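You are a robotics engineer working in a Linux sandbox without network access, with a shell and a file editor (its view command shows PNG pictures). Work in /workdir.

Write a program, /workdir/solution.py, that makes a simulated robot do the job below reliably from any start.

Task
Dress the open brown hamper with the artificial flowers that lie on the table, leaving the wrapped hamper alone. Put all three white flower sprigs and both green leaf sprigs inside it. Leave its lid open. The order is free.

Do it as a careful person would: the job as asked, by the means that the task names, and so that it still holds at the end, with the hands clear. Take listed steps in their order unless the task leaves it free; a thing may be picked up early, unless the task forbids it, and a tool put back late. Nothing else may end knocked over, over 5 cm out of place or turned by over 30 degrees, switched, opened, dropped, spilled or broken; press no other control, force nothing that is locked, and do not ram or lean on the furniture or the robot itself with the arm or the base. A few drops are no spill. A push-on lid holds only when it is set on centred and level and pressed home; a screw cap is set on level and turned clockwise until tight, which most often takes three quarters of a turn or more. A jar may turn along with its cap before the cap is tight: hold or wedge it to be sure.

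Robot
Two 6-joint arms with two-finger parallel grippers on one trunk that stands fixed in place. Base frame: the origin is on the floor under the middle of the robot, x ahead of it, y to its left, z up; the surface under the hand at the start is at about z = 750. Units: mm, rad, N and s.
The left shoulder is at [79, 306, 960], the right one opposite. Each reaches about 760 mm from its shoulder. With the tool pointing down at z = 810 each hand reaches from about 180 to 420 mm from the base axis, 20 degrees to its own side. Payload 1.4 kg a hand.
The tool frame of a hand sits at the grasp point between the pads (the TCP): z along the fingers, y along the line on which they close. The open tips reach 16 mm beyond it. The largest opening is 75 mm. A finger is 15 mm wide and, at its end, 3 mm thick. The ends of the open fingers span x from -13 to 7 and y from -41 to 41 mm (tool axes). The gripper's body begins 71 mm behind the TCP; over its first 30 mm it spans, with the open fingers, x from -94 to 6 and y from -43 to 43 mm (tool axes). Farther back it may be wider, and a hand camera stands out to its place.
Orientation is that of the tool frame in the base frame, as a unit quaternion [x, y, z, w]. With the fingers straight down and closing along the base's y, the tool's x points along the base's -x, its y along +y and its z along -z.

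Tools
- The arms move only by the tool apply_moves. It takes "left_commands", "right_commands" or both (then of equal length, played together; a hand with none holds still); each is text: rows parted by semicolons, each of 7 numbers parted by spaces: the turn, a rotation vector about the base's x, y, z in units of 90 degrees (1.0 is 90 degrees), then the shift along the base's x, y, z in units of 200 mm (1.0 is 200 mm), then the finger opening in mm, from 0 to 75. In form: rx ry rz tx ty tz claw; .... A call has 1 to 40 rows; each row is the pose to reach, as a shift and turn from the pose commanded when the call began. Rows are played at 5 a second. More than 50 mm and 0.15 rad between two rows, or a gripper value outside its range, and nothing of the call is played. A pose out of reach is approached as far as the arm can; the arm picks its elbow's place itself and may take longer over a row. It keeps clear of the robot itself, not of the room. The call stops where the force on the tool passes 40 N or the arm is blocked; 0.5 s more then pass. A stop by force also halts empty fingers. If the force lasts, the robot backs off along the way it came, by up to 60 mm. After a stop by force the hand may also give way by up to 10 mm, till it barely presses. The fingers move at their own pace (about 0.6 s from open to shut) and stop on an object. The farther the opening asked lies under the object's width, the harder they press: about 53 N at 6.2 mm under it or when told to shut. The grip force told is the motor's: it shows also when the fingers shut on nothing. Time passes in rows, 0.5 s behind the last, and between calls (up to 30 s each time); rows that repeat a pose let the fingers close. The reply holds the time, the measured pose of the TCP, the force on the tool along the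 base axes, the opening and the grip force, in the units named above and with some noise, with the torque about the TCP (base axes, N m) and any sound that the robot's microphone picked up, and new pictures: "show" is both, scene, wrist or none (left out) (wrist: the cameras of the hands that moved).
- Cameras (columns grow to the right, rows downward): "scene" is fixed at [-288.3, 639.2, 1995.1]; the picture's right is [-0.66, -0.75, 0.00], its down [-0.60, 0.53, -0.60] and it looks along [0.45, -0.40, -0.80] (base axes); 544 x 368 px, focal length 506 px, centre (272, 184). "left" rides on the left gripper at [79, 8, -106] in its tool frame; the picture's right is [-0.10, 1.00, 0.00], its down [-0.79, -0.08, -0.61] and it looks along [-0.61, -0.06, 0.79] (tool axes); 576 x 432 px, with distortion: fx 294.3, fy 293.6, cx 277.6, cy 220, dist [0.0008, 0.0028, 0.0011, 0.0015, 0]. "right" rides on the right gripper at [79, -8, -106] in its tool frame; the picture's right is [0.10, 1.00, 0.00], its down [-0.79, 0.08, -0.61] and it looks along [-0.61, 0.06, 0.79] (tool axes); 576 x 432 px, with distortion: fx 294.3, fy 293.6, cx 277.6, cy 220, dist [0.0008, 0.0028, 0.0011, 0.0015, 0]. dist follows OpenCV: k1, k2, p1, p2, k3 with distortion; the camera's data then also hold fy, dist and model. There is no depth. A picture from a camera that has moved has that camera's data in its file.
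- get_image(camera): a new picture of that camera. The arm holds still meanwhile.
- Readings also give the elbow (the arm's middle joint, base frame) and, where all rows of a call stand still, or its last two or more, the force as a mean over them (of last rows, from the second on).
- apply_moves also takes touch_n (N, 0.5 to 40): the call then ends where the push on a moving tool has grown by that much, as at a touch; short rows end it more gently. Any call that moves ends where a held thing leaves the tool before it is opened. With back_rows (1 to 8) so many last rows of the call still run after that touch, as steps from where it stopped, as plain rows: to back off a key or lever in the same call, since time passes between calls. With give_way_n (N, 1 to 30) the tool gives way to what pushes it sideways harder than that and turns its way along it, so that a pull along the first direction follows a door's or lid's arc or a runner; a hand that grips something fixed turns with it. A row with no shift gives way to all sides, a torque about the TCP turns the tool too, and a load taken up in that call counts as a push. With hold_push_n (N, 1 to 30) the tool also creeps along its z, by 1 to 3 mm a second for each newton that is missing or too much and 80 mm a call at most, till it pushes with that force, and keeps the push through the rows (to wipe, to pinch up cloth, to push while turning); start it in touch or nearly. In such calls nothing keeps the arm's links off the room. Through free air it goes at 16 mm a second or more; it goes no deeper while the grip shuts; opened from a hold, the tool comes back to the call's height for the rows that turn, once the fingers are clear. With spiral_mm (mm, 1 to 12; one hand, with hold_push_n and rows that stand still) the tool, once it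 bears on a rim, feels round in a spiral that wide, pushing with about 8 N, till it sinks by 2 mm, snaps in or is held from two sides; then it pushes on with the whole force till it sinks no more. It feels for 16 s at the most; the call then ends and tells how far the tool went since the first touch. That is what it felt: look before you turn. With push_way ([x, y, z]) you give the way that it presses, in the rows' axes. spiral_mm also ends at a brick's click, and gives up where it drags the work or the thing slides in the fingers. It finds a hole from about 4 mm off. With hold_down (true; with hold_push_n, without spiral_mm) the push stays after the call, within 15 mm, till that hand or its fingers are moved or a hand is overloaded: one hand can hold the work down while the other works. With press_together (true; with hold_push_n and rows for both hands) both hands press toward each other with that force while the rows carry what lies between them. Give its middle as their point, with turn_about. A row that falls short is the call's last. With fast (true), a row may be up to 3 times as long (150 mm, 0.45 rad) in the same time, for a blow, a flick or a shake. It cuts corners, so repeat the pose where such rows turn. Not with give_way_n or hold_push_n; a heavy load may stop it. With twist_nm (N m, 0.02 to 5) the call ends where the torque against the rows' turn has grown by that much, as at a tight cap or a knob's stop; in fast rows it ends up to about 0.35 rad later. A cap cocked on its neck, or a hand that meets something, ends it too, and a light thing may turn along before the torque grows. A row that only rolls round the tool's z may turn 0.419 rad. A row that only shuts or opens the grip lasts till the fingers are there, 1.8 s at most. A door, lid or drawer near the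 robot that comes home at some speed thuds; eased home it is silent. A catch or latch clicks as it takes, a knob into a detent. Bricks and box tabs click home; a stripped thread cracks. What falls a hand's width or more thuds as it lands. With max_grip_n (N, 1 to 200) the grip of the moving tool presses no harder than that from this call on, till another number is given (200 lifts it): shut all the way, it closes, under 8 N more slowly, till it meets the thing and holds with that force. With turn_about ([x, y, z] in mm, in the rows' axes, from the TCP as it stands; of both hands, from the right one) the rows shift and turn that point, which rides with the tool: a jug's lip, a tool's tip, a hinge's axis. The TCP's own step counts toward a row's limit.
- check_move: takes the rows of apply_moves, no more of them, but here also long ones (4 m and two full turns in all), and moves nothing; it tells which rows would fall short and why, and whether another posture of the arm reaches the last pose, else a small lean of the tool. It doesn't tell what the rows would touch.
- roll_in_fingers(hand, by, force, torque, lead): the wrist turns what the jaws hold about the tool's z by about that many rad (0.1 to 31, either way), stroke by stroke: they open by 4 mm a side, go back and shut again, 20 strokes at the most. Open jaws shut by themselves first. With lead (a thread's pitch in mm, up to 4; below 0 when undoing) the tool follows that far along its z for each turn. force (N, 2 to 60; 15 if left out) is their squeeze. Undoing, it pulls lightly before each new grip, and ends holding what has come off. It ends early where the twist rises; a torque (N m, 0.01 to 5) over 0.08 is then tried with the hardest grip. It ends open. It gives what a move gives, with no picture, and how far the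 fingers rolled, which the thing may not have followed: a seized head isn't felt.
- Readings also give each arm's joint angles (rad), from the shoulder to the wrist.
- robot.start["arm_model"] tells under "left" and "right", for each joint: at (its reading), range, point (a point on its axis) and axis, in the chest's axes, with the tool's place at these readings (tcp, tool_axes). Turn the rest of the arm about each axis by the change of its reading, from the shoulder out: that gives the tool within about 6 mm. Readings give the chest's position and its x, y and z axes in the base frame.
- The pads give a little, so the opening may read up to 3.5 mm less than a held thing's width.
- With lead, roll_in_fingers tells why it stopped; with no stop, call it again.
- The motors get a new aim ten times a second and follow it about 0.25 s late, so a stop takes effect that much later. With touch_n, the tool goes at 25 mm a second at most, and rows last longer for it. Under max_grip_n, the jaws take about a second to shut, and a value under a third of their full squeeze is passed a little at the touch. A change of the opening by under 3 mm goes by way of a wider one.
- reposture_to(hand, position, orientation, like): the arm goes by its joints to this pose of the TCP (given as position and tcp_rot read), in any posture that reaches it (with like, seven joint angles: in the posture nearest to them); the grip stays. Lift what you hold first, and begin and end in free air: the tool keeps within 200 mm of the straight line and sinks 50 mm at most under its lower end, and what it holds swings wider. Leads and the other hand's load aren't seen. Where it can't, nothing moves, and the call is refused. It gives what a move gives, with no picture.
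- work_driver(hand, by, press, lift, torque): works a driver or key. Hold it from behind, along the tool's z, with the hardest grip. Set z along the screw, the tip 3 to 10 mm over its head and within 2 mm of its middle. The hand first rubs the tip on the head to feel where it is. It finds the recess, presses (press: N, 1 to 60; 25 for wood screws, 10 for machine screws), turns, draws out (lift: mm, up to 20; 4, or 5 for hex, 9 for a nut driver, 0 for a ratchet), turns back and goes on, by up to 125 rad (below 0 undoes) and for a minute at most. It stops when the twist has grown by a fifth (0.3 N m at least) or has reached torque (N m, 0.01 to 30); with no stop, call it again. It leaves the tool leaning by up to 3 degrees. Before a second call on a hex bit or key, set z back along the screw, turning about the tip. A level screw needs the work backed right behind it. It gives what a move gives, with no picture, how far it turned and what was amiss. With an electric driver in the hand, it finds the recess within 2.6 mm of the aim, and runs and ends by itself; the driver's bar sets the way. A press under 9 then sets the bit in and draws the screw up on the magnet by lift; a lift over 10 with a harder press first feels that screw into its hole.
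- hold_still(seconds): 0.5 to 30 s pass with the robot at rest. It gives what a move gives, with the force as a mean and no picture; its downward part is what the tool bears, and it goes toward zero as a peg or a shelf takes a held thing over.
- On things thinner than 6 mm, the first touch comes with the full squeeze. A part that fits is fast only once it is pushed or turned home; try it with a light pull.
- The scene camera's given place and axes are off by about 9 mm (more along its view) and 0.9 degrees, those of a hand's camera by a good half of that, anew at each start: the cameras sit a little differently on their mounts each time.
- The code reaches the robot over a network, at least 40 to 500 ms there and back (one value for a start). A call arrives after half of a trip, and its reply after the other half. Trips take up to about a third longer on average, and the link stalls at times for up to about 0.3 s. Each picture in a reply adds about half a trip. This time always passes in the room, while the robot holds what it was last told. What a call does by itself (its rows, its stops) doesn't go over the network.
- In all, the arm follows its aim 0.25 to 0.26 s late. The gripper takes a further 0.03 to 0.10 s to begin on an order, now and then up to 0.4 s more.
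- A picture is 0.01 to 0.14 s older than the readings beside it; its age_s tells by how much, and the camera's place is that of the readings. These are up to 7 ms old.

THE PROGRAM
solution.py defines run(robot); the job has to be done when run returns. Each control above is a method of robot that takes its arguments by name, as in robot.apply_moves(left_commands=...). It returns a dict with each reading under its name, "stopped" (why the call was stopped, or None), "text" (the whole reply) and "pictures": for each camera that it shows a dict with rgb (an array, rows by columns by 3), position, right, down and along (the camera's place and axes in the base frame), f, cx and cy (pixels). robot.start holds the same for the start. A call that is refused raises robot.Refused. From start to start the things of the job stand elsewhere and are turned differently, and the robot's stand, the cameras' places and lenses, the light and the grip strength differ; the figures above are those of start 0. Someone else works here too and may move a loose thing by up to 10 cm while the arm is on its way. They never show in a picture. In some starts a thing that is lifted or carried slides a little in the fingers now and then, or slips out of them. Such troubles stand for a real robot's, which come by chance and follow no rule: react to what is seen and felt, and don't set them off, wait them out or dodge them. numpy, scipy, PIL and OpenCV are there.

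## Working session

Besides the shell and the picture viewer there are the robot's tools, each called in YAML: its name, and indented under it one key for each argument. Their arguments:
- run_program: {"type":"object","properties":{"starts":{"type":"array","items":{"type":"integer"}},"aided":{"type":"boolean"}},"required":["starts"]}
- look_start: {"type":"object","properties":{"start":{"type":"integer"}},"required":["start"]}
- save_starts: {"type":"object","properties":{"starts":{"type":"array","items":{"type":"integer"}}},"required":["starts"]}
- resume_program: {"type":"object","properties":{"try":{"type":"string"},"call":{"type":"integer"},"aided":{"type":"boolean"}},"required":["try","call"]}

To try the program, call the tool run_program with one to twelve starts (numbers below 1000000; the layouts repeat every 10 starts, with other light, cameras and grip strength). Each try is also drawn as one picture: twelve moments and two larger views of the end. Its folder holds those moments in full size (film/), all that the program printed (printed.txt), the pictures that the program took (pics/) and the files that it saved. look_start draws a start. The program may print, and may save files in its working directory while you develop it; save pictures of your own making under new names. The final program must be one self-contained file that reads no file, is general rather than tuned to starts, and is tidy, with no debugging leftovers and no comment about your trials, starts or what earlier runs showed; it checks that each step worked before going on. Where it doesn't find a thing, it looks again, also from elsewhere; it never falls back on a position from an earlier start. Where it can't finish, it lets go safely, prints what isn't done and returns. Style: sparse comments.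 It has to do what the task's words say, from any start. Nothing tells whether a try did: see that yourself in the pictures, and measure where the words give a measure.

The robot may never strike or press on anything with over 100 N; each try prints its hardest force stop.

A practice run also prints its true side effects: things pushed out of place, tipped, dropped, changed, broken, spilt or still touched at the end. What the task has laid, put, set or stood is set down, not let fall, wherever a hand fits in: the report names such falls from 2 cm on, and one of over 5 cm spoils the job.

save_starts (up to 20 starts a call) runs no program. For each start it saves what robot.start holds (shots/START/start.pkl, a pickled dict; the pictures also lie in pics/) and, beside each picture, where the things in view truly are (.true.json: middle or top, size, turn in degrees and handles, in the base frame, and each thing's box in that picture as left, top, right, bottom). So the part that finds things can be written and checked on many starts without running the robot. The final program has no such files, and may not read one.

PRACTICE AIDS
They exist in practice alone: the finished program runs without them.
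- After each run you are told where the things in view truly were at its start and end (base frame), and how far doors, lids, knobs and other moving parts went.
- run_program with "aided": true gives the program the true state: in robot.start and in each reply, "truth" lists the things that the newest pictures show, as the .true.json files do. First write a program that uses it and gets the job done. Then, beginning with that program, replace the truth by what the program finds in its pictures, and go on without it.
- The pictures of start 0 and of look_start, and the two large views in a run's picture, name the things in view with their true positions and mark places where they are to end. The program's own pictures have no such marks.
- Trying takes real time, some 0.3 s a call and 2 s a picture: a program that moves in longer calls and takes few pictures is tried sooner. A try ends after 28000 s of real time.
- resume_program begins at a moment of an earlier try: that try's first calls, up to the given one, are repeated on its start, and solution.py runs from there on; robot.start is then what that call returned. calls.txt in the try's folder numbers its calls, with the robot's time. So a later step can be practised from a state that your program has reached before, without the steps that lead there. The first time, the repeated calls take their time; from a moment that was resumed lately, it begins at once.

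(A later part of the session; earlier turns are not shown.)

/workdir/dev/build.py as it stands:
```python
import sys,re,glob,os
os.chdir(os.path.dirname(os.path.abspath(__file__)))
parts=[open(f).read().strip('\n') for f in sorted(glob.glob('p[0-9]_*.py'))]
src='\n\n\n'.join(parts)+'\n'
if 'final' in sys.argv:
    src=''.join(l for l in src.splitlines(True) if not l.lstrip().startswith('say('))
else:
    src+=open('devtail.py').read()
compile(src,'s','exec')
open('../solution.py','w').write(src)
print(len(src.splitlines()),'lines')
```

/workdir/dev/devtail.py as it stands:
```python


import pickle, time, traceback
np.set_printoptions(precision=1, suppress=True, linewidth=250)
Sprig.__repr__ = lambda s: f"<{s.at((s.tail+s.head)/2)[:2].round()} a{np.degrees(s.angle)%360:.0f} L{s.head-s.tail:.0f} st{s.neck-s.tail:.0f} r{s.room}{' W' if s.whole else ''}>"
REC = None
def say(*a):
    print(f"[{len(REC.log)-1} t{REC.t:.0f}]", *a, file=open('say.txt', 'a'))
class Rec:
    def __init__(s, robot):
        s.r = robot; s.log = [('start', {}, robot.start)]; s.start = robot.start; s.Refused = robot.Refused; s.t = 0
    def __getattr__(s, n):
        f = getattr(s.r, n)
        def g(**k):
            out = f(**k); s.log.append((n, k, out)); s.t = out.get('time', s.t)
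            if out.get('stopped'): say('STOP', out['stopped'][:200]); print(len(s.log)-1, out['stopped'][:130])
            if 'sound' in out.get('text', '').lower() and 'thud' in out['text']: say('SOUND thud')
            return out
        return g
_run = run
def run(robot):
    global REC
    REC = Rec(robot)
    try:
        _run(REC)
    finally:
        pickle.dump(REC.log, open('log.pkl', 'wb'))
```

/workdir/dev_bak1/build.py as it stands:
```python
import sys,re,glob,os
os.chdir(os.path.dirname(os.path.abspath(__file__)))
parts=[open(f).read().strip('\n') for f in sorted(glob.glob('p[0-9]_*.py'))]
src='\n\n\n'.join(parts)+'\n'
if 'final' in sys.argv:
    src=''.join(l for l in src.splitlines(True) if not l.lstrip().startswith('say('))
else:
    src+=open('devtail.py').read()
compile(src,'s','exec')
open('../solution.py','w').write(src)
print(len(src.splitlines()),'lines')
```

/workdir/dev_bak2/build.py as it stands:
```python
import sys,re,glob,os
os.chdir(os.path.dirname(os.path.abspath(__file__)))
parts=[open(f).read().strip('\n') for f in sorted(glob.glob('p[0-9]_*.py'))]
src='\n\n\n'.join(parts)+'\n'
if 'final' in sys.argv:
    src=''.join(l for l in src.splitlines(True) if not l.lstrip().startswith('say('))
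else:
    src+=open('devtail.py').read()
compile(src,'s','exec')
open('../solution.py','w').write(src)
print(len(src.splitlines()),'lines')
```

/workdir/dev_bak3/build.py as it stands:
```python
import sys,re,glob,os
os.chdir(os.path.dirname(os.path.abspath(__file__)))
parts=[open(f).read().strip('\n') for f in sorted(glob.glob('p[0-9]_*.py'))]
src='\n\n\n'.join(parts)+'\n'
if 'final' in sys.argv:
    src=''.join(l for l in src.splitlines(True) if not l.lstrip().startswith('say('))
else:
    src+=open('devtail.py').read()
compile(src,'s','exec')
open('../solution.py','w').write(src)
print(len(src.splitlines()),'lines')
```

run_program:
  starts: [2010,3121,4232,5343,6454]

```text
start 2010: the program ran to its end; ended at 306 s after 84 calls; force stops 0; side effects: none; picture: runs/019_start2010/film.png
truly, at the start (base frame, mm): white flower sprig middle [378.0, 400.0, 757.0], turned 48.0 degrees; brown hamper middle [304.0, 102.0, 812.0], turned -169.0 degrees; white flower sprig middle [400.0, 352.0, 755.0], turned -90.0 degrees; white flower sprig middle [340.0, -252.0, 757.0], turned -3.0 degrees; leaf sprig middle [356.0, -150.0, 755.0], turned -90.0 degrees; leaf sprig middle [419.0, -289.0, 756.0], turned 4.0 degrees; tea tin lid middle [495.0, -470.0, 857.0], turned -90.0 degrees; large brocade gift tub middle [604.0, -308.0, 900.0], turned 7.0 degrees; lemon tart box middle [603.0, -254.0, 887.0], turned 5.0 degrees; tea tin middle [495.0, -470.0, 806.0], turned -90.0 degrees; sponge middle [520.0, 560.0, 766.0]; prayer mat case middle [605.0, -161.0, 954.0], turned 21.0 degrees; glue stick middle [600.0, 390.0, 1009.0], turned -90.0 degrees; lid middle [495.0, -555.0, 849.0], turned -90.0 degrees; orange marmalade jar middle [495.0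, -555.0, 801.0], turned -90.0 degrees; small brocade gift tub middle [684.0, -316.0, 908.0], turned 8.0 degrees
truly, at the end (base frame, mm): white flower sprig middle [288.0, 109.0, 764.0], turned -149.0 degrees; brown hamper middle [304.0, 102.0, 812.0], turned -169.0 degrees; white flower sprig middle [329.0, 81.0, 762.0], turned -151.0 degrees; leaf sprig middle [335.0, 87.0, 765.0], turned 173.0 degrees; tea tin lid middle [495.0, -470.0, 857.0], turned -90.0 degrees; lid middle [495.0, -555.0, 849.0], turned -90.0 degrees; tea tin middle [495.0, -470.0, 806.0], turned -90.0 degrees; orange marmalade jar middle [495.0, -555.0, 801.0], turned -90.0 degrees; lid middle [495.0, -640.0, 842.0], turned -90.0 degrees; honey jar middle [495.0, -640.0, 798.0], turned -90.0 degrees; brown hamper lid middle [436.0, 127.0, 971.0], turned to 110.0 degrees (shut 0.0, open 110.0); sponge middle [520.0, 560.0, 766.0]; glue stick middle [600.0, 390.0, 1009.0], turned -90.0 degrees; large brocade gift tub middle [604.0, -308.0, 900.0], turned 7.0 degrees
truly, parts that move: brown hamper lid turns from 0 (shut) to 110 (open) degrees: 110 at the start, 110 to 110 on the way, 110 at the end; spray bottle trigger turns from 0 (shut) to 20 (open) degrees: -0 at the start, -0 to -0 on the way, -0 at the end; packed hamper lid turns from 0 (shut) to 110 (open) degrees: 109.5 at the start, 109.5 to 109.5 on the way, 109.5 at the end
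Done: the sprigs are in the hamper

start 3121: the program ran to its end; ended at 339 s after 81 calls; force stops 0; side effects: none; picture: runs/019_start3121/film.png
truly, at the start (base frame, mm): white flower sprig middle [428.0, 400.0, 757.0], turned 48.0 degrees; brown hamper middle [398.0, 138.0, 812.0], turned -153.0 degrees; white flower sprig middle [450.0, 352.0, 755.0], turned -90.0 degrees; white flower sprig middle [390.0, -252.0, 757.0], turned -3.0 degrees; leaf sprig middle [406.0, -150.0, 755.0], turned -90.0 degrees; leaf sprig middle [469.0, -289.0, 756.0], turned 4.0 degrees; tea tin lid middle [545.0, -470.0, 857.0], turned -90.0 degrees; tea tin middle [545.0, -470.0, 806.0], turned -90.0 degrees; sponge middle [570.0, 560.0, 766.0]; prayer mat case middle [655.0, -161.0, 954.0], turned 21.0 degrees; lid middle [545.0, -555.0, 849.0], turned -90.0 degrees; orange marmalade jar middle [545.0, -555.0, 801.0], turned -90.0 degrees; small brocade gift tub middle [734.0, -316.0, 908.0], turned 8.0 degrees; shrink film middle [726.0, -211.0, 903.0]; florist foam block middle [731.0, -241.0, 839.0], turned -81.0 degrees; packed hamper middle [721.0, -260.0, 841.0], turned -81.0 degrees
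truly, at the end (base frame, mm): white flower sprig middle [388.0, 117.0, 772.0], turned 49.0 degrees; brown hamper middle [398.0, 138.0, 812.0], turned -153.0 degrees; white flower sprig middle [433.0, 134.0, 763.0], turned -150.0 degrees; white flower sprig middle [411.0, 144.0, 764.0], turned -3.0 degrees; leaf sprig middle [445.0, 151.0, 762.0], turned -145.0 degrees; tea tin lid middle [545.0, -470.0, 857.0], turned -90.0 degrees; lid middle [545.0, -555.0, 849.0], turned -90.0 degrees; tea tin middle [545.0, -470.0, 806.0], turned -90.0 degrees; orange marmalade jar middle [545.0, -555.0, 801.0], turned -90.0 degrees; lid middle [545.0, -640.0, 842.0], turned -90.0 degrees; brown hamper lid middle [518.0, 198.0, 971.0], turned to 110.0 degrees (shut 0.0, open 110.0)
truly, parts that move: brown hamper lid turns from 0 (shut) to 110 (open) degrees: 110 at the start, 110 to 110 on the way, 110 at the end; packed hamper lid turns from 0 (shut) to 110 (open) degrees: 109.5 at the start, 109.5 to 109.5 on the way, 109.5 at the end
Done: the sprigs are in the hamper

start 4232: the program ran to its end; ended at 310 s after 83 calls; force stops 0; side effects: none; picture: runs/019_start4232/film.png
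truly, at the start (base frame, mm): white flower sprig middle [428.0, 400.0, 757.0], turned 48.0 degrees; brown hamper middle [400.0, 134.0, 812.0], turned -177.0 degrees; white flower sprig middle [450.0, 352.0, 755.0], turned -90.0 degrees; white flower sprig middle [390.0, -252.0, 757.0], turned -3.0 degrees; leaf sprig middle [406.0, -150.0, 755.0], turned -90.0 degrees; leaf sprig middle [469.0, -289.0, 756.0], turned 4.0 degrees; brown hamper lid middle [534.0, 141.0, 971.0], turned to 110.0 degrees (shut 0.0, open 110.0); tea tin lid middle [545.0, -470.0, 857.0], turned -90.0 degrees; tea tin middle [545.0, -470.0, 806.0], turned -90.0 degrees; large brocade gift tub middle [654.0, -308.0, 900.0], turned 7.0 degrees; lemon tart box middle [653.0, -254.0, 887.0], turned 5.0 degrees; prayer mat case middle [655.0, -161.0, 954.0], turned 21.0 degrees; lid middle [545.0, -555.0, 849.0], turned -90.0 degrees; orange marmalade jar middle [545.0, -555.0, 801.0], turned -90.0 degrees; small brocade gift tub middle [734.0, -316.0, 908.0], turned 8.0 degrees; shrink film middle [726.0, -211.0, 903.0]
truly, at the end (base frame, mm): white flower sprig middle [375.0, 139.0, 764.0], turned 169.0 degrees; brown hamper middle [400.0, 134.0, 812.0], turned -177.0 degrees; white flower sprig middle [436.0, 110.0, 768.0], turned -141.0 degrees; white flower sprig middle [441.0, 164.0, 764.0], turned -16.0 degrees; leaf sprig middle [439.0, 175.0, 767.0], turned 1.0 degrees; leaf sprig middle [421.0, 143.0, 770.0], turned -14.0 degrees; tea tin lid middle [545.0, -470.0, 857.0], turned -90.0 degrees; lid middle [545.0, -555.0, 849.0], turned -90.0 degrees; tea tin middle [545.0, -470.0, 806.0], turned -90.0 degrees; orange marmalade jar middle [545.0, -555.0, 801.0], turned -90.0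 degrees
truly, parts that move: brown hamper lid turns from 0 (shut) to 110 (open) degrees: 110 at the start, 110 to 110 on the way, 110 at the end; packed hamper lid turns from 0 (shut) to 110 (open) degrees: 109.5 at the start, 109.5 to 109.5 on the way, 109.5 at the end; spray bottle trigger turns from 0 (shut) to 20 (open) degrees: -0 at the start, -0 to -0 on the way, -0 at the end
Done: the sprigs are in the hamper

start 5343: the program ran to its end; ended at 400 s after 94 calls; force stops 0; side effects: none; picture: runs/019_start5343/film.png
truly, at the start (base frame, mm): white flower sprig middle [428.0, 450.0, 757.0], turned 48.0 degrees; brown hamper middle [453.0, 121.0, 812.0], turned 93.0 degrees; white flower sprig middle [450.0, 402.0, 755.0], turned -90.0 degrees; white flower sprig middle [390.0, -202.0, 757.0], turned -3.0 degrees; leaf sprig middle [406.0, -100.0, 755.0], turned -90.0 degrees; leaf sprig middle [469.0, -239.0, 756.0], turned 4.0 degrees; tea tin lid middle [545.0, -420.0, 857.0], turned -90.0 degrees; tea tin middle [545.0, -420.0, 806.0], turned -90.0 degrees; lid middle [545.0, -505.0, 849.0], turned -90.0 degrees; large brocade gift tub middle [654.0, -258.0, 900.0], turned 7.0 degrees; orange marmalade jar middle [545.0, -505.0, 801.0], turned -90.0 degrees; lemon tart box middle [653.0, -204.0, 887.0], turned 5.0 degrees; sponge middle [570.0, 610.0, 766.0]; brown hamper lid middle [460.0, -13.0, 971.0], turned to 110.0 degrees (shut 0.0, open 110.0); prayer mat case middle [655.0, -111.0, 954.0], turned 21.0 degrees; honey jar middle [545.0, -590.0, 798.0], turned -90.0 degrees
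truly, at the end (base frame, mm): brown hamper middle [453.0, 121.0, 812.0], turned 93.0 degrees; white flower sprig middle [469.0, 124.0, 775.0], turned -115.0 degrees; leaf sprig middle [462.0, 101.0, 773.0], turned -110.0 degrees; tea tin lid middle [545.0, -420.0, 857.0], turned -90.0 degrees; lid middle [545.0, -505.0, 849.0], turned -90.0 degrees; lid middle [545.0, -590.0, 842.0], turned -90.0 degrees; tea tin middle [545.0, -420.0, 806.0], turned -90.0 degrees; orange marmalade jar middle [545.0, -505.0, 801.0], turned -90.0 degrees; honey jar middle [545.0, -590.0, 798.0], turned -90.0 degrees
truly, parts that move: brown hamper lid turns from 0 (shut) to 110 (open) degrees: 110 at the start, 110 to 110 on the way, 110 at the end; packed hamper lid turns from 0 (shut) to 110 (open) degrees: 109.5 at the start, 109.5 to 109.5 on the way, 109.5 at the end; spray bottle trigger turns from 0 (shut) to 20 (open) degrees: -0 at the start, -0 to -0 on the way, -0 at the end
Done: the sprigs are in the hamper

start 6454: the program ran to its end; ended at 319 s after 82 calls; force stops 0; side effects: none; picture: runs/019_start6454/film.png
truly, at the start (base frame, mm): white flower sprig middle [478.0, 350.0, 757.0], turned 48.0 degrees; brown hamper middle [422.0, -1.0, 812.0], turned -27.0 degrees; white flower sprig middle [500.0, 302.0, 755.0], turned -90.0 degrees; white flower sprig middle [440.0, -302.0, 757.0], turned -3.0 degrees; leaf sprig middle [456.0, -200.0, 755.0], turned -90.0 degrees; leaf sprig middle [519.0, -339.0, 756.0], turned 4.0 degrees; brown hamper lid middle [303.0, 60.0, 971.0], turned to 110.0 degrees (shut 0.0, open 110.0); tea tin lid middle [595.0, -520.0, 857.0], turned -90.0 degrees; tape dispenser middle [695.0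, 275.0, 895.0], turned -90.0 degrees; tea tin middle [595.0, -520.0, 806.0], turned -90.0 degrees; lemon tart box middle [703.0, -304.0, 887.0], turned 5.0 degrees; large brocade gift tub middle [704.0, -358.0, 900.0], turned 7.0 degrees; prayer mat case middle [705.0, -211.0, 954.0], turned 21.0 degrees; sponge middle [620.0, 510.0, 766.0]; lid middle [595.0, -605.0, 849.0], turned -90.0 degrees; orange marmalade jar middle [595.0, -605.0, 801.0], turned -90.0 degrees
truly, at the end (base frame, mm): white flower sprig middle [466.0, -14.0, 773.0], turned 143.0 degrees; brown hamper middle [422.0, -1.0, 812.0], turned -27.0 degrees; white flower sprig middle [423.0, 24.0, 770.0], turned -21.0 degrees; white flower sprig middle [409.0, 7.0, 764.0], turned 131.0 degrees; leaf sprig middle [473.0, -3.0, 762.0], turned 150.0 degrees; leaf sprig middle [433.0, -6.0, 768.0], turned -2.0 degrees; brown hamper lid middle [303.0, 60.0, 971.0], turned to 110.0 degrees (shut 0.0, open 110.0)
truly, parts that move: brown hamper lid turns from 0 (shut) to 110 (open) degrees: 110 at the start, 110 to 110 on the way, 110 at the end; packed hamper lid turns from 0 (shut) to 110 (open) degrees: 109.5 at the start, 109.5 to 109.5 on the way, 109.5 at the end
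Done: the sprigs are in the hamper
```

run_program:
  starts: [7565,8676,9787,10898,11909]

```text
start 7565: the program ran to its end; ended at 283 s after 81 calls; force stops 0; side effects: none; picture: runs/020_start7565/film.png
truly, at the start (base frame, mm): white flower sprig middle [528.0, 400.0, 757.0], turned 48.0 degrees; brown hamper middle [467.0, 49.0, 812.0], turned -145.0 degrees; white flower sprig middle [550.0, 352.0, 755.0], turned -90.0 degrees; white flower sprig middle [490.0, -252.0, 757.0], turned -3.0 degrees; leaf sprig middle [506.0, -150.0, 755.0], turned -90.0 degrees; leaf sprig middle [569.0, -289.0, 756.0], turned 4.0 degrees; tea tin lid middle [645.0, -470.0, 857.0], turned -90.0 degrees; tea tin middle [645.0, -470.0, 806.0], turned -90.0 degrees; lid middle [645.0, -555.0, 849.0], turned -90.0 degrees; large brocade gift tub middle [754.0, -308.0, 900.0], turned 7.0 degrees; lemon tart box middle [753.0, -254.0, 887.0], turned 5.0 degrees; sponge middle [670.0, 560.0, 766.0]; orange marmalade jar middle [645.0, -555.0, 801.0], turned -90.0 degrees; lid middle [645.0, -640.0, 842.0], turned -90.0 degrees; honey jar middle [645.0, -640.0, 798.0], turned -90.0 degrees; small brocade gift tub middle [834.0, -316.0, 908.0], turned 8.0 degrees
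truly, at the end (base frame, mm): white flower sprig middle [444.0, 41.0, 764.0], turned 62.0 degrees; brown hamper middle [467.0, 49.0, 812.0], turned -145.0 degrees; white flower sprig middle [518.0, 39.0, 775.0], turned -133.0 degrees; white flower sprig middle [464.0, 52.0, 764.0], turned -157.0 degrees; leaf sprig middle [474.0, 88.0, 762.0], turned 176.0 degrees; leaf sprig middle [495.0, 80.0, 765.0], turned 28.0 degrees
truly, parts that move: brown hamper lid turns from 0 (shut) to 110 (open) degrees: 110 at the start, 110 to 110 on the way, 110 at the end; packed hamper lid turns from 0 (shut) to 110 (open) degrees: 109.5 at the start, 109.5 to 109.5 on the way, 109.5 at the end; spray bottle trigger turns from 0 (shut) to 20 (open) degrees: -0 at the start, -0 to -0 on the way, -0 at the end
Done: the sprigs are in the hamper

start 8676: the program ran to its end; ended at 261 s after 77 calls; force stops 0; side effects: none; picture: runs/020_start8676/film.png
truly, at the start (base frame, mm): white flower sprig middle [528.0, 400.0, 757.0], turned 48.0 degrees; brown hamper middle [453.0, 45.0, 812.0], turned -166.0 degrees; white flower sprig middle [550.0, 352.0, 755.0], turned -90.0 degrees; white flower sprig middle [490.0, -252.0, 757.0], turned -3.0 degrees; leaf sprig middle [506.0, -150.0, 755.0], turned -90.0 degrees; leaf sprig middle [569.0, -289.0, 756.0], turned 4.0 degrees; tea tin lid middle [645.0, -470.0, 857.0], turned -90.0 degrees; tea tin middle [645.0, -470.0, 806.0], turned -90.0 degrees; large brocade gift tub middle [754.0, -308.0, 900.0], turned 7.0 degrees; lid middle [645.0, -555.0, 849.0], turned -90.0 degrees; lemon tart box middle [753.0, -254.0, 887.0], turned 5.0 degrees; sponge middle [670.0, 560.0, 766.0]; orange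 marmalade jar middle [645.0, -555.0, 801.0], turned -90.0 degrees; prayer mat case middle [755.0, -161.0, 954.0], turned 21.0 degrees; lid middle [645.0, -640.0, 842.0], turned -90.0 degrees; brown hamper lid middle [583.0, 78.0, 971.0], turned to 110.0 degrees (shut 0.0, open 110.0)
truly, at the end (base frame, mm): white flower sprig middle [484.0, 59.0, 765.0], turned -2.0 degrees; brown hamper middle [453.0, 45.0, 812.0], turned -166.0 degrees; white flower sprig middle [424.0, 6.0, 762.0], turned -174.0 degrees; white flower sprig middle [450.0, 39.0, 764.0], turned 21.0 degrees; leaf sprig middle [464.0, 69.0, 769.0], turned -11.0 degrees; leaf sprig middle [466.0, 53.0, 763.0], turned 33.0 degrees
truly, parts that move: brown hamper lid turns from 0 (shut) to 110 (open) degrees: 110 at the start, 110 to 110 on the way, 110 at the end; packed hamper lid turns from 0 (shut) to 110 (open) degrees: 109.5 at the start, 109.5 to 109.5 on the way, 109.5 at the end; spray bottle trigger turns from 0 (shut) to 20 (open) degrees: -0 at the start, -0 to -0 on the way, -0 at the end
Done: the sprigs are in the hamper

start 9787: the program ran to its end; ended at 385 s after 91 calls; force stops 0; side effects: none; picture: runs/020_start9787/film.png
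truly, at the start (base frame, mm): white flower sprig middle [478.0, 350.0, 757.0], turned 48.0 degrees; brown hamper middle [445.0, 81.0, 812.0], turned -122.0 degrees; white flower sprig middle [500.0, 302.0, 755.0], turned -90.0 degrees; white flower sprig middle [440.0, -302.0, 757.0], turned -3.0 degrees; leaf sprig middle [456.0, -200.0, 755.0], turned -90.0 degrees; leaf sprig middle [519.0, -339.0, 756.0], turned 4.0 degrees; brown hamper lid middle [516.0, 194.0, 971.0], turned to 110.0 degrees (shut 0.0, open 110.0); sponge middle [620.0, 510.0, 766.0]; tea tin lid middle [595.0, -520.0, 857.0], turned -90.0 degrees; lemon tart box middle [703.0, -304.0, 887.0], turned 5.0 degrees; tea tin middle [595.0, -520.0, 806.0], turned -90.0 degrees; large brocade gift tub middle [704.0, -358.0, 900.0], turned 7.0 degrees; prayer mat case middle [705.0, -211.0, 954.0], turned 21.0 degrees; tape dispenser middle [695.0, 275.0, 895.0], turned -90.0 degrees; glue stick middle [700.0, 340.0, 1009.0], turned -90.0 degrees; orange marmalade jar middle [595.0, -605.0, 801.0], turned -90.0 degrees
truly, at the end (base frame, mm): white flower sprig middle [455.0, 59.0, 767.0], turned 95.0 degrees; brown hamper middle [445.0, 81.0, 812.0], turned -122.0 degrees; white flower sprig middle [486.0, 121.0, 762.0], turned -106.0 degrees; white flower sprig middle [441.0, 77.0, 764.0], turned -131.0 degrees; leaf sprig middle [481.0, 101.0, 762.0], turned -102.0 degrees; leaf sprig middle [449.0, 88.0, 771.0], turned 43.0 degrees; tea tin lid middle [595.0, -520.0, 857.0], turned -90.0 degrees; brown hamper lid middle [516.0, 194.0, 971.0], turned to 110.0 degrees (shut 0.0, open 110.0); tea tin middle [595.0, -520.0, 806.0], turned -90.0 degrees; lid middle [595.0, -605.0, 849.0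], turned -90.0 degrees
truly, parts that move: brown hamper lid turns from 0 (shut) to 110 (open) degrees: 110 at the start, 110 to 110 on the way, 110 at the end; packed hamper lid turns from 0 (shut) to 110 (open) degrees: 109.5 at the start, 109.5 to 109.5 on the way, 109.5 at the end
Step given up: the left arm met something
Done: the sprigs are in the hamper

start 10898: the program ran to its end; ended at 303 s after 84 calls; force stops 0; side effects: none; picture: runs/020_start10898/film.png
truly, at the start (base frame, mm): white flower sprig middle [428.0, 400.0, 757.0], turned 48.0 degrees; brown hamper middle [391.0, 136.0, 812.0], turned -161.0 degrees; white flower sprig middle [450.0, 352.0, 755.0], turned -90.0 degrees; white flower sprig middle [390.0, -252.0, 757.0], turned -3.0 degrees; leaf sprig middle [406.0, -150.0, 755.0], turned -90.0 degrees; leaf sprig middle [469.0, -289.0, 756.0], turned 4.0 degrees; tea tin lid middle [545.0, -470.0, 857.0], turned -90.0 degrees; tea tin middle [545.0, -470.0, 806.0], turned -90.0 degrees; sponge middle [570.0, 560.0, 766.0]; prayer mat case middle [655.0, -161.0, 954.0], turned 21.0 degrees; lid middle [545.0, -555.0, 849.0], turned -90.0 degrees; orange marmalade jar middle [545.0, -555.0, 801.0], turned -90.0 degrees; small brocade gift tub middle [734.0, -316.0, 908.0], turned 8.0 degrees; shrink film middle [726.0, -211.0, 903.0]; florist foam block middle [731.0, -241.0, 839.0], turned -81.0 degrees; packed hamper middle [721.0, -260.0, 841.0], turned -81.0 degrees
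truly, at the end (base frame, mm): white flower sprig middle [383.0, 111.0, 764.0], turned 40.0 degrees; brown hamper middle [391.0, 136.0, 812.0], turned -161.0 degrees; white flower sprig middle [370.0, 107.0, 767.0], turned -168.0 degrees; white flower sprig middle [403.0, 139.0, 764.0], turned -151.0 degrees; leaf sprig middle [414.0, 171.0, 762.0], turned 1.0 degrees; leaf sprig middle [430.0, 149.0, 765.0], turned 23.0 degrees; tea tin lid middle [545.0, -470.0, 857.0], turned -90.0 degrees; lid middle [545.0, -555.0, 849.0], turned -90.0 degrees; tea tin middle [545.0, -470.0, 806.0], turned -90.0 degrees; orange marmalade jar middle [545.0, -555.0, 801.0], turned -90.0 degrees; lid middle [545.0, -640.0, 842.0], turned -90.0 degrees; brown hamper lid middle [518.0, 180.0, 971.0], turned to 110.0 degrees (shut 0.0, open 110.0)
truly, parts that move: packed hamper lid turns from 0 (shut) to 110 (open) degrees: 109.5 at the start, 109.5 to 109.5 on the way, 109.5 at the end; brown hamper lid turns from 0 (shut) to 110 (open) degrees: 110 at the start, 110 to 110 on the way, 110 at the end
Done: the sprigs are in the hamper

start 11909: the program ran to its end; ended at 307 s after 80 calls; force stops 0; side effects: none; picture: runs/020_start11909/film.png
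truly, at the start (base frame, mm): white flower sprig middle [478.0, 350.0, 757.0], turned 48.0 degrees; brown hamper middle [423.0, 13.0, 812.0], turned -154.0 degrees; white flower sprig middle [500.0, 302.0, 755.0], turned -90.0 degrees; white flower sprig middle [440.0, -302.0, 757.0], turned -3.0 degrees; leaf sprig middle [456.0, -200.0, 755.0], turned -90.0 degrees; leaf sprig middle [519.0, -339.0, 756.0], turned 4.0 degrees; brown hamper lid middle [544.0, 71.0, 971.0], turned to 110.0 degrees (shut 0.0, open 110.0); tea tin lid middle [595.0, -520.0, 857.0], turned -90.0 degrees; tape dispenser middle [695.0, 275.0, 895.0], turned -90.0 degrees; lemon tart box middle [703.0, -304.0, 887.0], turned 5.0 degrees; tea tin middle [595.0, -520.0, 806.0], turned -90.0 degrees; large brocade gift tub middle [704.0, -358.0, 900.0], turned 7.0 degrees; prayer mat case middle [705.0, -211.0, 954.0], turned 21.0 degrees; sponge middle [620.0, 510.0, 766.0]; glue stick middle [700.0, 340.0, 1009.0], turned -90.0 degrees; lid middle [595.0, -605.0, 849.0], turned -90.0 degrees
truly, at the end (base frame, mm): brown hamper middle [423.0, 13.0, 812.0], turned -154.0 degrees; white flower sprig middle [413.0, -2.0, 764.0], turned -153.0 degrees; tea tin lid middle [595.0, -520.0, 857.0], turned -90.0 degrees
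truly, parts that move: brown hamper lid turns from 0 (shut) to 110 (open) degrees: 110 at the start, 110 to 110 on the way, 110 at the end; packed hamper lid turns from 0 (shut) to 110 (open) degrees: 109.5 at the start, 109.5 to 109.5 on the way, 109.5 at the end; spray bottle trigger turns from 0 (shut) to 20 (open) degrees: -0 at the start, -0 to -0 on the way, -0 at the end
Done: the sprigs are in the hamper
```

```bash
cd /workdir/runs; cat > ../dev/lastpics.py <<'EOF'
import sys,glob,os,cv2,numpy as np
ims=[]
for d in sys.argv[1:]:
    fs=sorted(f for f in glob.glob(d+'/pics/*.png') if 'scene' not in f)
    im=cv2.imread(fs[-1]); im=(255*(im/255.)**.75).astype(np.uint8); im=cv2.resize(im,None,fx=1.3,fy=1.3,interpolation=cv2.INTER_CUBIC)
    cv2.putText(im,d+' '+os.path.basename(fs[-1]),(5,20),0,.6,(0,255,255),2); ims.append(im)
while len(ims)%2: ims.append(0*ims[0])
cv2.imwrite('/workdir/viz/a.png',np.vstack([np.hstack(ims[i:i+2]) for i in range(0,len(ims),2)]))
EOF
python3 ../dev/lastpics.py 019_start2010 019_start3121 019_start5343 020_start11909; cat 020_start9787/calls.txt | tr '\n' ';' | sed 's/ s apply_moves//g'; ls 020_start9787/pics | grep png | tr '\n' ' '; ls 020_start9787 020_start9787/film
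```

```text
1 10.6;2 15.5;3 19.8;4 26.7;5 30.7;6 38.8;7 42.4;8 45.4;9 46.5;10 48.1;11 50.8;12 58.5;13 64.5;14 69.3;15 71.5;16 72.6;17 74.3;18 77.5;19 83.9;20 89.2;21 97.3;22 103.3;23 113.2;24 117.2;25 120.9;26 123.8;27 124.8;28 126.5;29 129.1;30 137.4;31 141.4;32 146.0;33 148.2;34 149.3;35 150.9;36 154.3;37 159.0;38 162.7;39 173.0;40 176.7;41 180.3;42 185.6;43 190.3;44 208.6;45 214.3;46 217.8;47 220.7;48 221.7;49 223.4;50 226.3;51 241.1;52 245.0;53 249.5;54 251.8;55 252.8;56 254.5;57 257.9;58 262.5;59 266.1;60 271.8;61 279.5;62 284.0;63 287.5;64 290.6;65 291.6;66 293.2;67 295.9;68 301.8;69 306.4;70 310.6;71 312.8;72 313.9;73 315.5;74 318.8;75 325.6;76 331.1;77 338.0;78 341.3;79 344.5;80 345.6;81 347.6;82 350.3;83 356.2;84 361.1;85 365.5;86 367.8;87 368.8;88 370.5;89 373.8;90 379.6;91 384.5;000_left.png 000_right.png 000_scene.png 004_right.png 004_scene.png 007_right.png 007_scene.png 008_right.png 008_scene.png 009_right.png 018_right.png 018_scene.png 024_right.png 030_left.png 030_scene.png 031_left.png 031_scene.png 034_left.png 034_scene.png 035_left.png 043_left.png 043_scene.png 049_left.png 052_left.png 052_scene.png 059_left.png 059_scene.png 062_left.png 062_scene.png 063_left.png 071_left.png 071_scene.png 076_left.png 080_right.png 080_scene.png 082_right.png 082_scene.png 083_right.png 090_right.png 090_scene.png 095_right.png 098_right.png 098_scene.png 099_right.png 099_scene.png 100_right.png 107_right.png 107_scene.png 112_right.png 020_start9787:
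calls.txt
film
film.png
pics
printed.txt
solution.py

020_start9787/film:
00_0s.png
01_31s.png
02_58s.png
03_84s.png
04_113s.png
05_141s.png
06_163s.png
07_209s.png
08_245s.png
09_302s.png
10_338s.png
11_385s.png
```

View /workdir/viz/a.png

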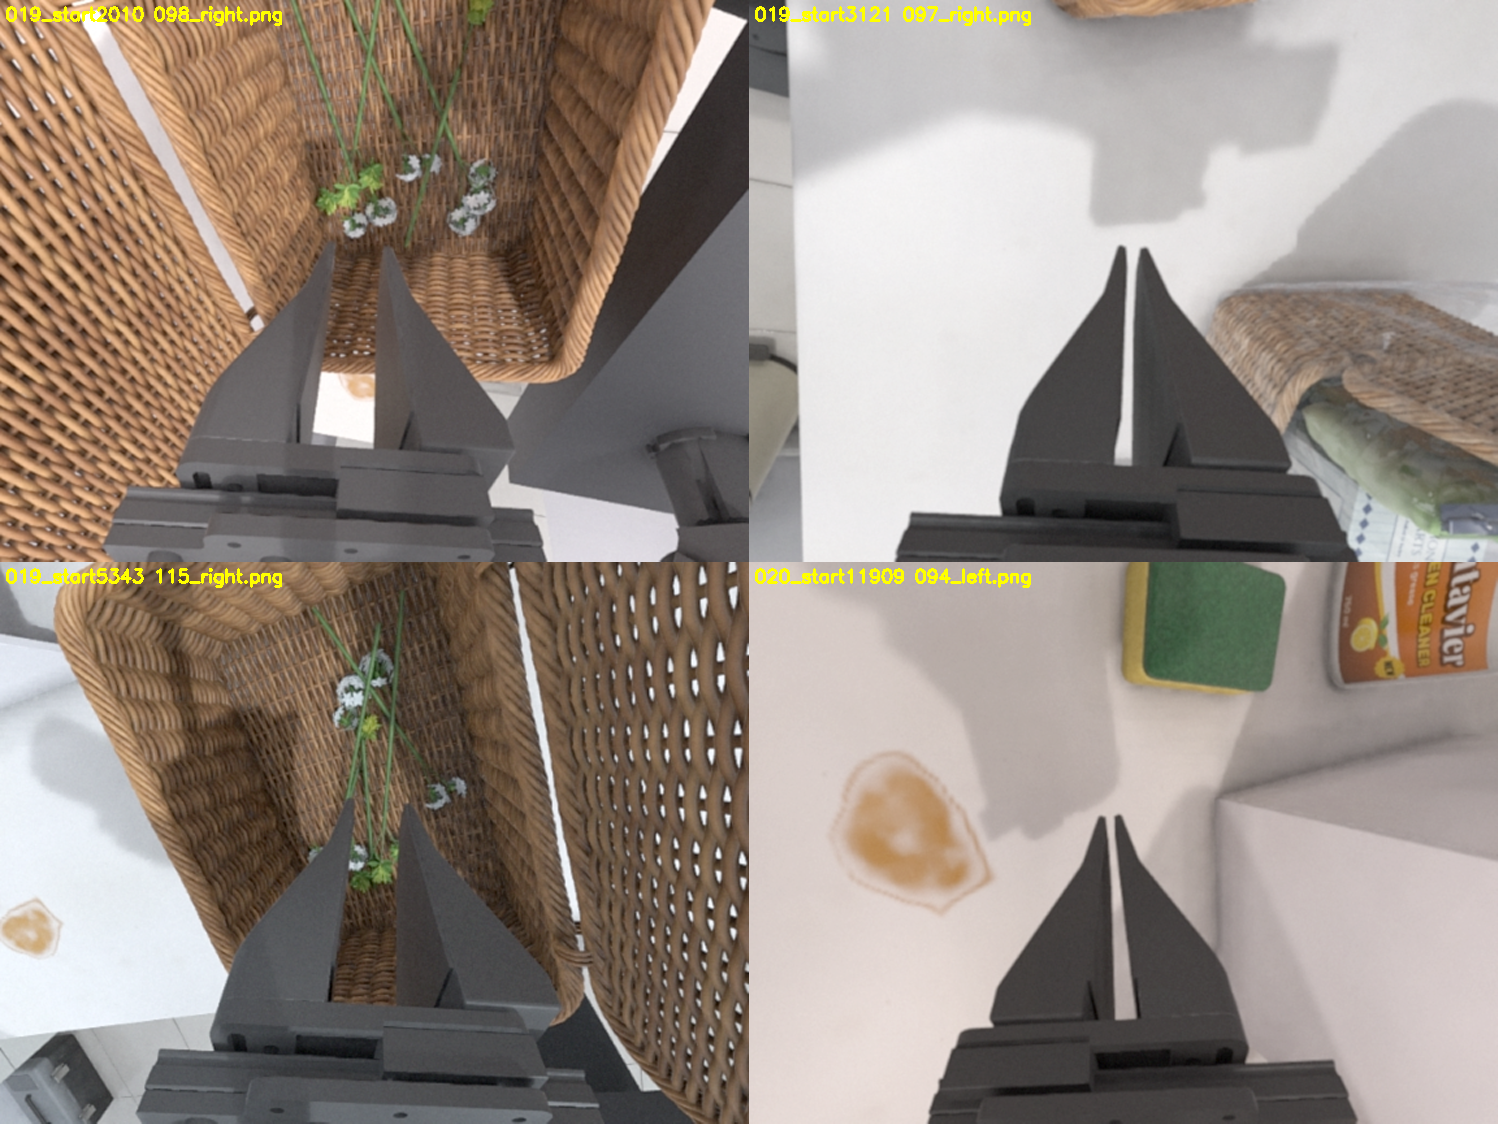

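View /workdir/runs/020_start9787/film.png

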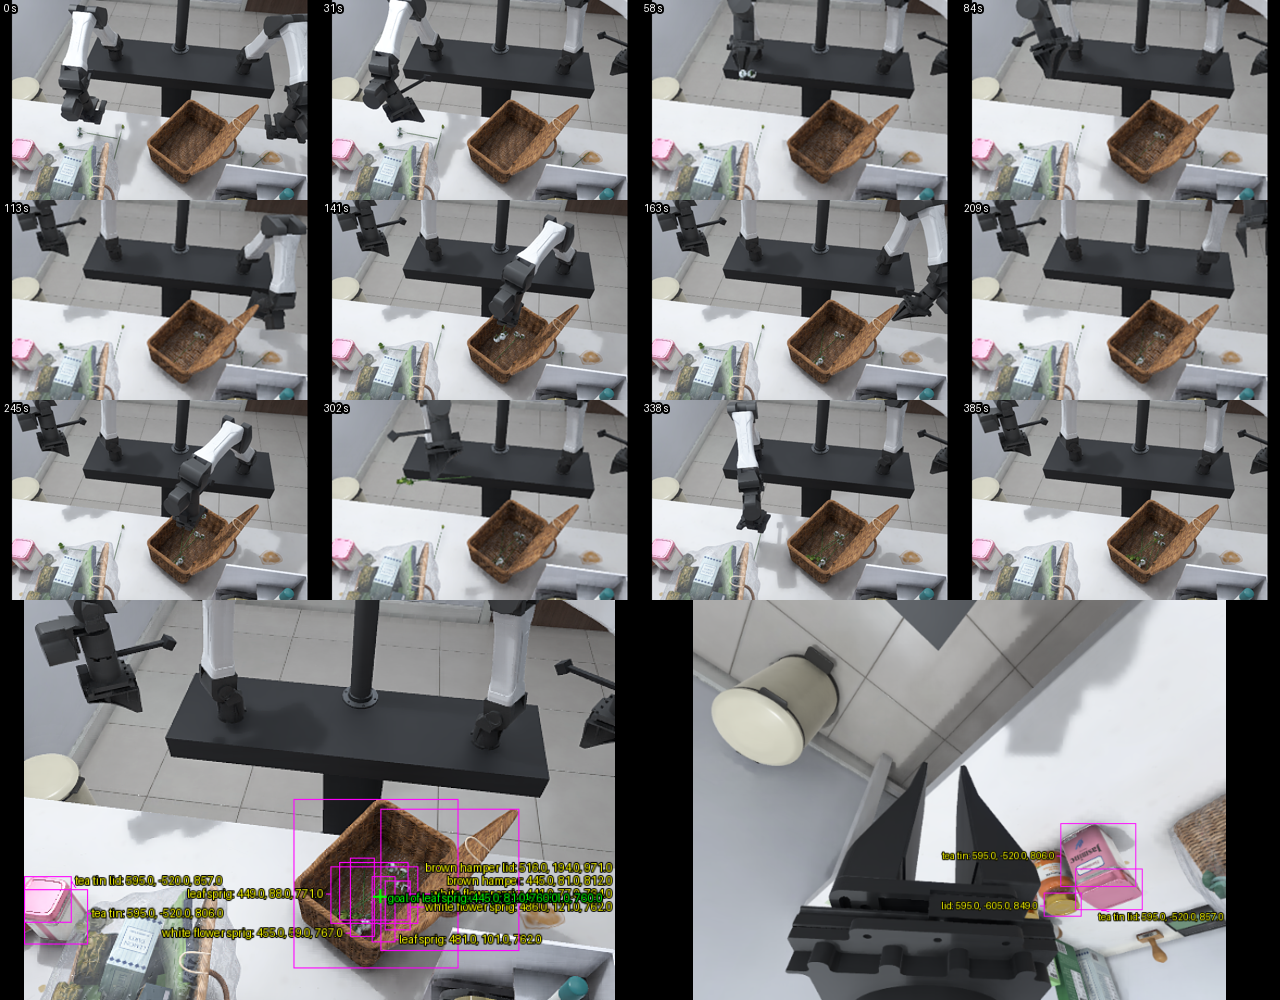

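```bash
cd /workdir/runs; ls 019_start3121/pics | grep png | grep -v scene | tail -4;  ls 020_start11909/pics | grep png | grep -v scene | tail -5; python3 - <<'EOF'
import glob,cv2,numpy as np,os
ims=[]
for d,ks in (('019_start3121',(-3,-2)),('020_start11909',(-4,-3,-2))):
    fs=sorted(f for f in glob.glob(d+'/pics/*.png') if 'scene' not in f)
    for k in ks:
        im=cv2.imread(fs[k]); im=(255*(im/255.)**.75).astype(np.uint8)
        cv2.putText(im,d+' '+os.path.basename(fs[k]),(5,20),0,.6,(0,255,255),2); ims.append(im)
im=cv2.imread('020_start9787/pics/059_left.png'); cv2.putText(im,'9787 059',(5,20),0,.6,(0,255,255),2); ims.append(im)
cv2.imwrite('/workdir/viz/a.png',np.vstack([np.hstack(ims[i:i+3]) for i in range(0,len(ims),3)]))
EOF
```

```text
084_right.png
091_right.png
096_right.png
097_right.png
080_left.png
087_left.png
092_left.png
093_left.png
094_left.png
```

View /workdir/viz/a.png

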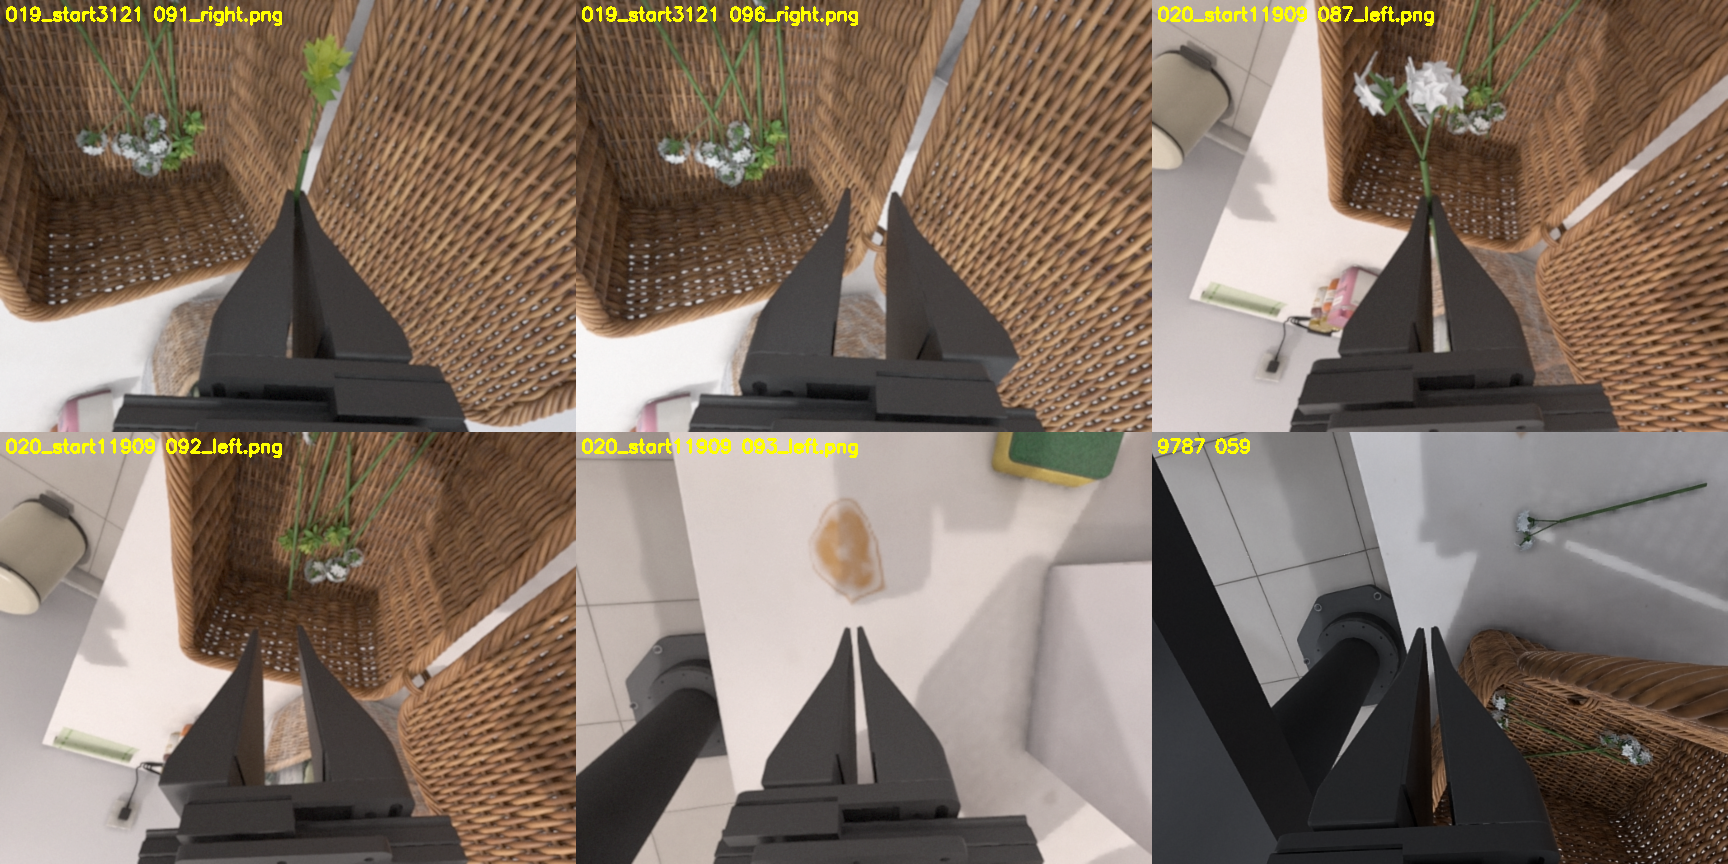

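```bash
cd /workdir/dev; python3 build.py
```

```text
1451 lines
```

resume_program:
  try: "020_start9787"
  call: 0

```text
refused: call: 1 to 91 in that try
```

```bash
cd /workdir; cat > solution.py <<'EOF'
def run(robot):
    print(robot.start['text'][:900])
    print(robot.start['stopped'], list(robot.start['pictures']))
    robot.get_image(camera='scene'); robot.get_image(camera='left')
EOF
```

```text
(no output)
```

resume_program:
  try: "020_start9787"
  call: 41

```text
start 9787: the program ran to its end; ended at 181 s after 2 calls; force stops 0; side effects: none; picture: runs/021_start9787/film.png
truly, at the start (base frame, mm): white flower sprig middle [478.0, 350.0, 757.0], turned 48.0 degrees; brown hamper middle [445.0, 81.0, 812.0], turned -122.0 degrees; white flower sprig middle [500.0, 302.0, 755.0], turned -90.0 degrees; white flower sprig middle [440.0, -302.0, 757.0], turned -3.0 degrees; leaf sprig middle [456.0, -200.0, 755.0], turned -90.0 degrees; leaf sprig middle [519.0, -339.0, 756.0], turned 4.0 degrees; brown hamper lid middle [516.0, 194.0, 971.0], turned to 110.0 degrees (shut 0.0, open 110.0); sponge middle [620.0, 510.0, 766.0]; tea tin lid middle [595.0, -520.0, 857.0], turned -90.0 degrees; lemon tart box middle [703.0, -304.0, 887.0], turned 5.0 degrees; tea tin middle [595.0, -520.0, 806.0], turned -90.0 degrees; large brocade gift tub middle [704.0, -358.0, 900.0], turned 7.0 degrees; prayer mat case middle [705.0, -211.0, 954.0], turned 21.0 degrees; tape dispenser middle [695.0, 275.0, 895.0], turned -90.0 degrees; glue stick middle [700.0, 340.0, 1009.0], turned -90.0 degrees; orange marmalade jar middle [595.0, -605.0, 801.0], turned -90.0 degrees
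truly, at the end (base frame, mm): white flower sprig middle [450.0, 56.0, 764.0], turned 90.0 degrees; brown hamper middle [445.0, 81.0, 812.0], turned -122.0 degrees; white flower sprig middle [501.0, 304.0, 755.0], turned -89.0 degrees; white flower sprig middle [444.0, 84.0, 764.0], turned -128.0 degrees; leaf sprig middle [456.0, -200.0, 755.0], turned -90.0 degrees; leaf sprig middle [519.0, -339.0, 756.0], turned 4.0 degrees; brown hamper lid middle [516.0, 194.0, 971.0], turned to 110.0 degrees (shut 0.0, open 110.0); tape dispenser middle [695.0, 275.0, 895.0], turned -90.0 degrees; sponge middle [620.0, 510.0, 766.0]; glue stick middle [700.0, 340.0, 1009.0], turned -90.0 degrees; tea tin lid middle [595.0, -520.0, 857.0], turned -90.0 degrees; lid middle [595.0, -605.0, 849.0], turned -90.0 degrees; tea tin middle [595.0, -520.0, 806.0], turned -90.0 degrees
truly, parts that move: brown hamper lid turns from 0 (shut) to 110 (open) degrees: 110 at the start, 110 to 110 on the way, 110 at the end; packed hamper lid turns from 0 (shut) to 110 (open) degrees: 109.5 at the start, 109.5 to 109.5 on the way, 109.5 at the end
time: 180.3
left_position: [356.4, 322.7, 897.8]
left_tcp_rot: [0.797, -0.559, 0.199, 0.112]
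left_ft_force: [3.1, 0.4, -0.3]
left_torque: [0.01, 0.04, -0.05]
left_grip_width: 50.1
left_grasp_force: 0.0
left_joint angles: [-0.466, 0.154, 0.0, 2.154, 0.845, 1.108, 1.45]
left_elbow: [113.9, 327.0, 1220.9]
right_position: [189.3, -478.0, 991.0]
right_tcp_rot: [0.446, 0.89, -0.048, 0.081]
right_ft_force: [0.7, -0.5, 0.6]
right_torque: [0.0, -0.02, 0.0]
right_grip_width: 17.6
right_grasp_force: 0.0
right_joint angles: [-0.932, -0.204, 0.0, 1.95, 1.208, 1.581, -0.003]
right_elbow: [40.1, -272.9, 1219.1]
left joints allow a turn about the tool's z of: [3.665, -0.524]
chest position: [0.1, 0.1, 960.1]
chest axes: [[1.0, 0.0, 0.0], [0.0, 1.0, 0.0], [0.0, 0.0, 1.0]]
stops so far: 1
None []
```

resume_program:
  try: "020_start9787"
  call: 40

```text
start 9787: the program ran to its end; ended at 178 s after 2 calls; force stops 0; side effects: none; picture: runs/022_start9787/film.png
truly, at the start (base frame, mm): white flower sprig middle [478.0, 350.0, 757.0], turned 48.0 degrees; brown hamper middle [445.0, 81.0, 812.0], turned -122.0 degrees; white flower sprig middle [500.0, 302.0, 755.0], turned -90.0 degrees; white flower sprig middle [440.0, -302.0, 757.0], turned -3.0 degrees; leaf sprig middle [456.0, -200.0, 755.0], turned -90.0 degrees; leaf sprig middle [519.0, -339.0, 756.0], turned 4.0 degrees; brown hamper lid middle [516.0, 194.0, 971.0], turned to 110.0 degrees (shut 0.0, open 110.0); sponge middle [620.0, 510.0, 766.0]; tea tin lid middle [595.0, -520.0, 857.0], turned -90.0 degrees; lemon tart box middle [703.0, -304.0, 887.0], turned 5.0 degrees; tea tin middle [595.0, -520.0, 806.0], turned -90.0 degrees; large brocade gift tub middle [704.0, -358.0, 900.0], turned 7.0 degrees; prayer mat case middle [705.0, -211.0, 954.0], turned 21.0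 degrees; tape dispenser middle [695.0, 275.0, 895.0], turned -90.0 degrees; glue stick middle [700.0, 340.0, 1009.0], turned -90.0 degrees; orange marmalade jar middle [595.0, -605.0, 801.0], turned -90.0 degrees
truly, at the end (base frame, mm): white flower sprig middle [450.0, 56.0, 764.0], turned 90.0 degrees; brown hamper middle [445.0, 81.0, 812.0], turned -122.0 degrees; white flower sprig middle [501.0, 304.0, 755.0], turned -89.0 degrees; white flower sprig middle [444.0, 84.0, 764.0], turned -128.0 degrees; leaf sprig middle [456.0, -200.0, 755.0], turned -90.0 degrees; leaf sprig middle [519.0, -339.0, 756.0], turned 4.0 degrees; brown hamper lid middle [516.0, 194.0, 971.0], turned to 110.0 degrees (shut 0.0, open 110.0); tea tin lid middle [595.0, -520.0, 857.0], turned -90.0 degrees; tape dispenser middle [695.0, 275.0, 895.0], turned -90.0 degrees; lid middle [595.0, -605.0, 849.0], turned -90.0 degrees; tea tin middle [595.0, -520.0, 806.0], turned -90.0 degrees
truly, parts that move: brown hamper lid turns from 0 (shut) to 110 (open) degrees: 110 at the start, 110 to 110 on the way, 110 at the end; packed hamper lid turns from 0 (shut) to 110 (open) degrees: 109.5 at the start, 109.5 to 109.5 on the way, 109.5 at the end
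time: 176.7
left_position: [255.7, 267.7, 865.1]
left_tcp_rot: [-0.591, 0.74, -0.114, -0.301]
left_ft_force: [-0.9, -1.5, -0.4]
left_torque: [0.02, 0.0, -0.09]
left_grip_width: 50.1
left_grasp_force: 0.0
left_joint angles: [-0.344, 0.384, 0.0, 2.162, 1.127, 1.171, 0.895]
left_elbow: [171.9, 340.0, 1204.9]
right_position: [189.3, -478.0, 991.0]
right_tcp_rot: [0.446, 0.89, -0.048, 0.081]
right_ft_force: [0.7, -0.6, 0.6]
right_torque: [0.01, -0.03, 0.0]
right_grip_width: 17.6
right_grasp_force: 0.0
right_joint angles: [-0.932, -0.204, 0.0, 1.95, 1.208, 1.581, -0.003]
right_elbow: [40.1, -272.9, 1219.1]
left joints allow a turn about the tool's z of: [3.142, -1.047]
chest position: [0.1, 0.1, 960.1]
chest axes: [[1.0, 0.0, 0.0], [0.0, 1.0, 0.0], [0.0, 0.0, 1.0]]
stops so far: 1
None []
```

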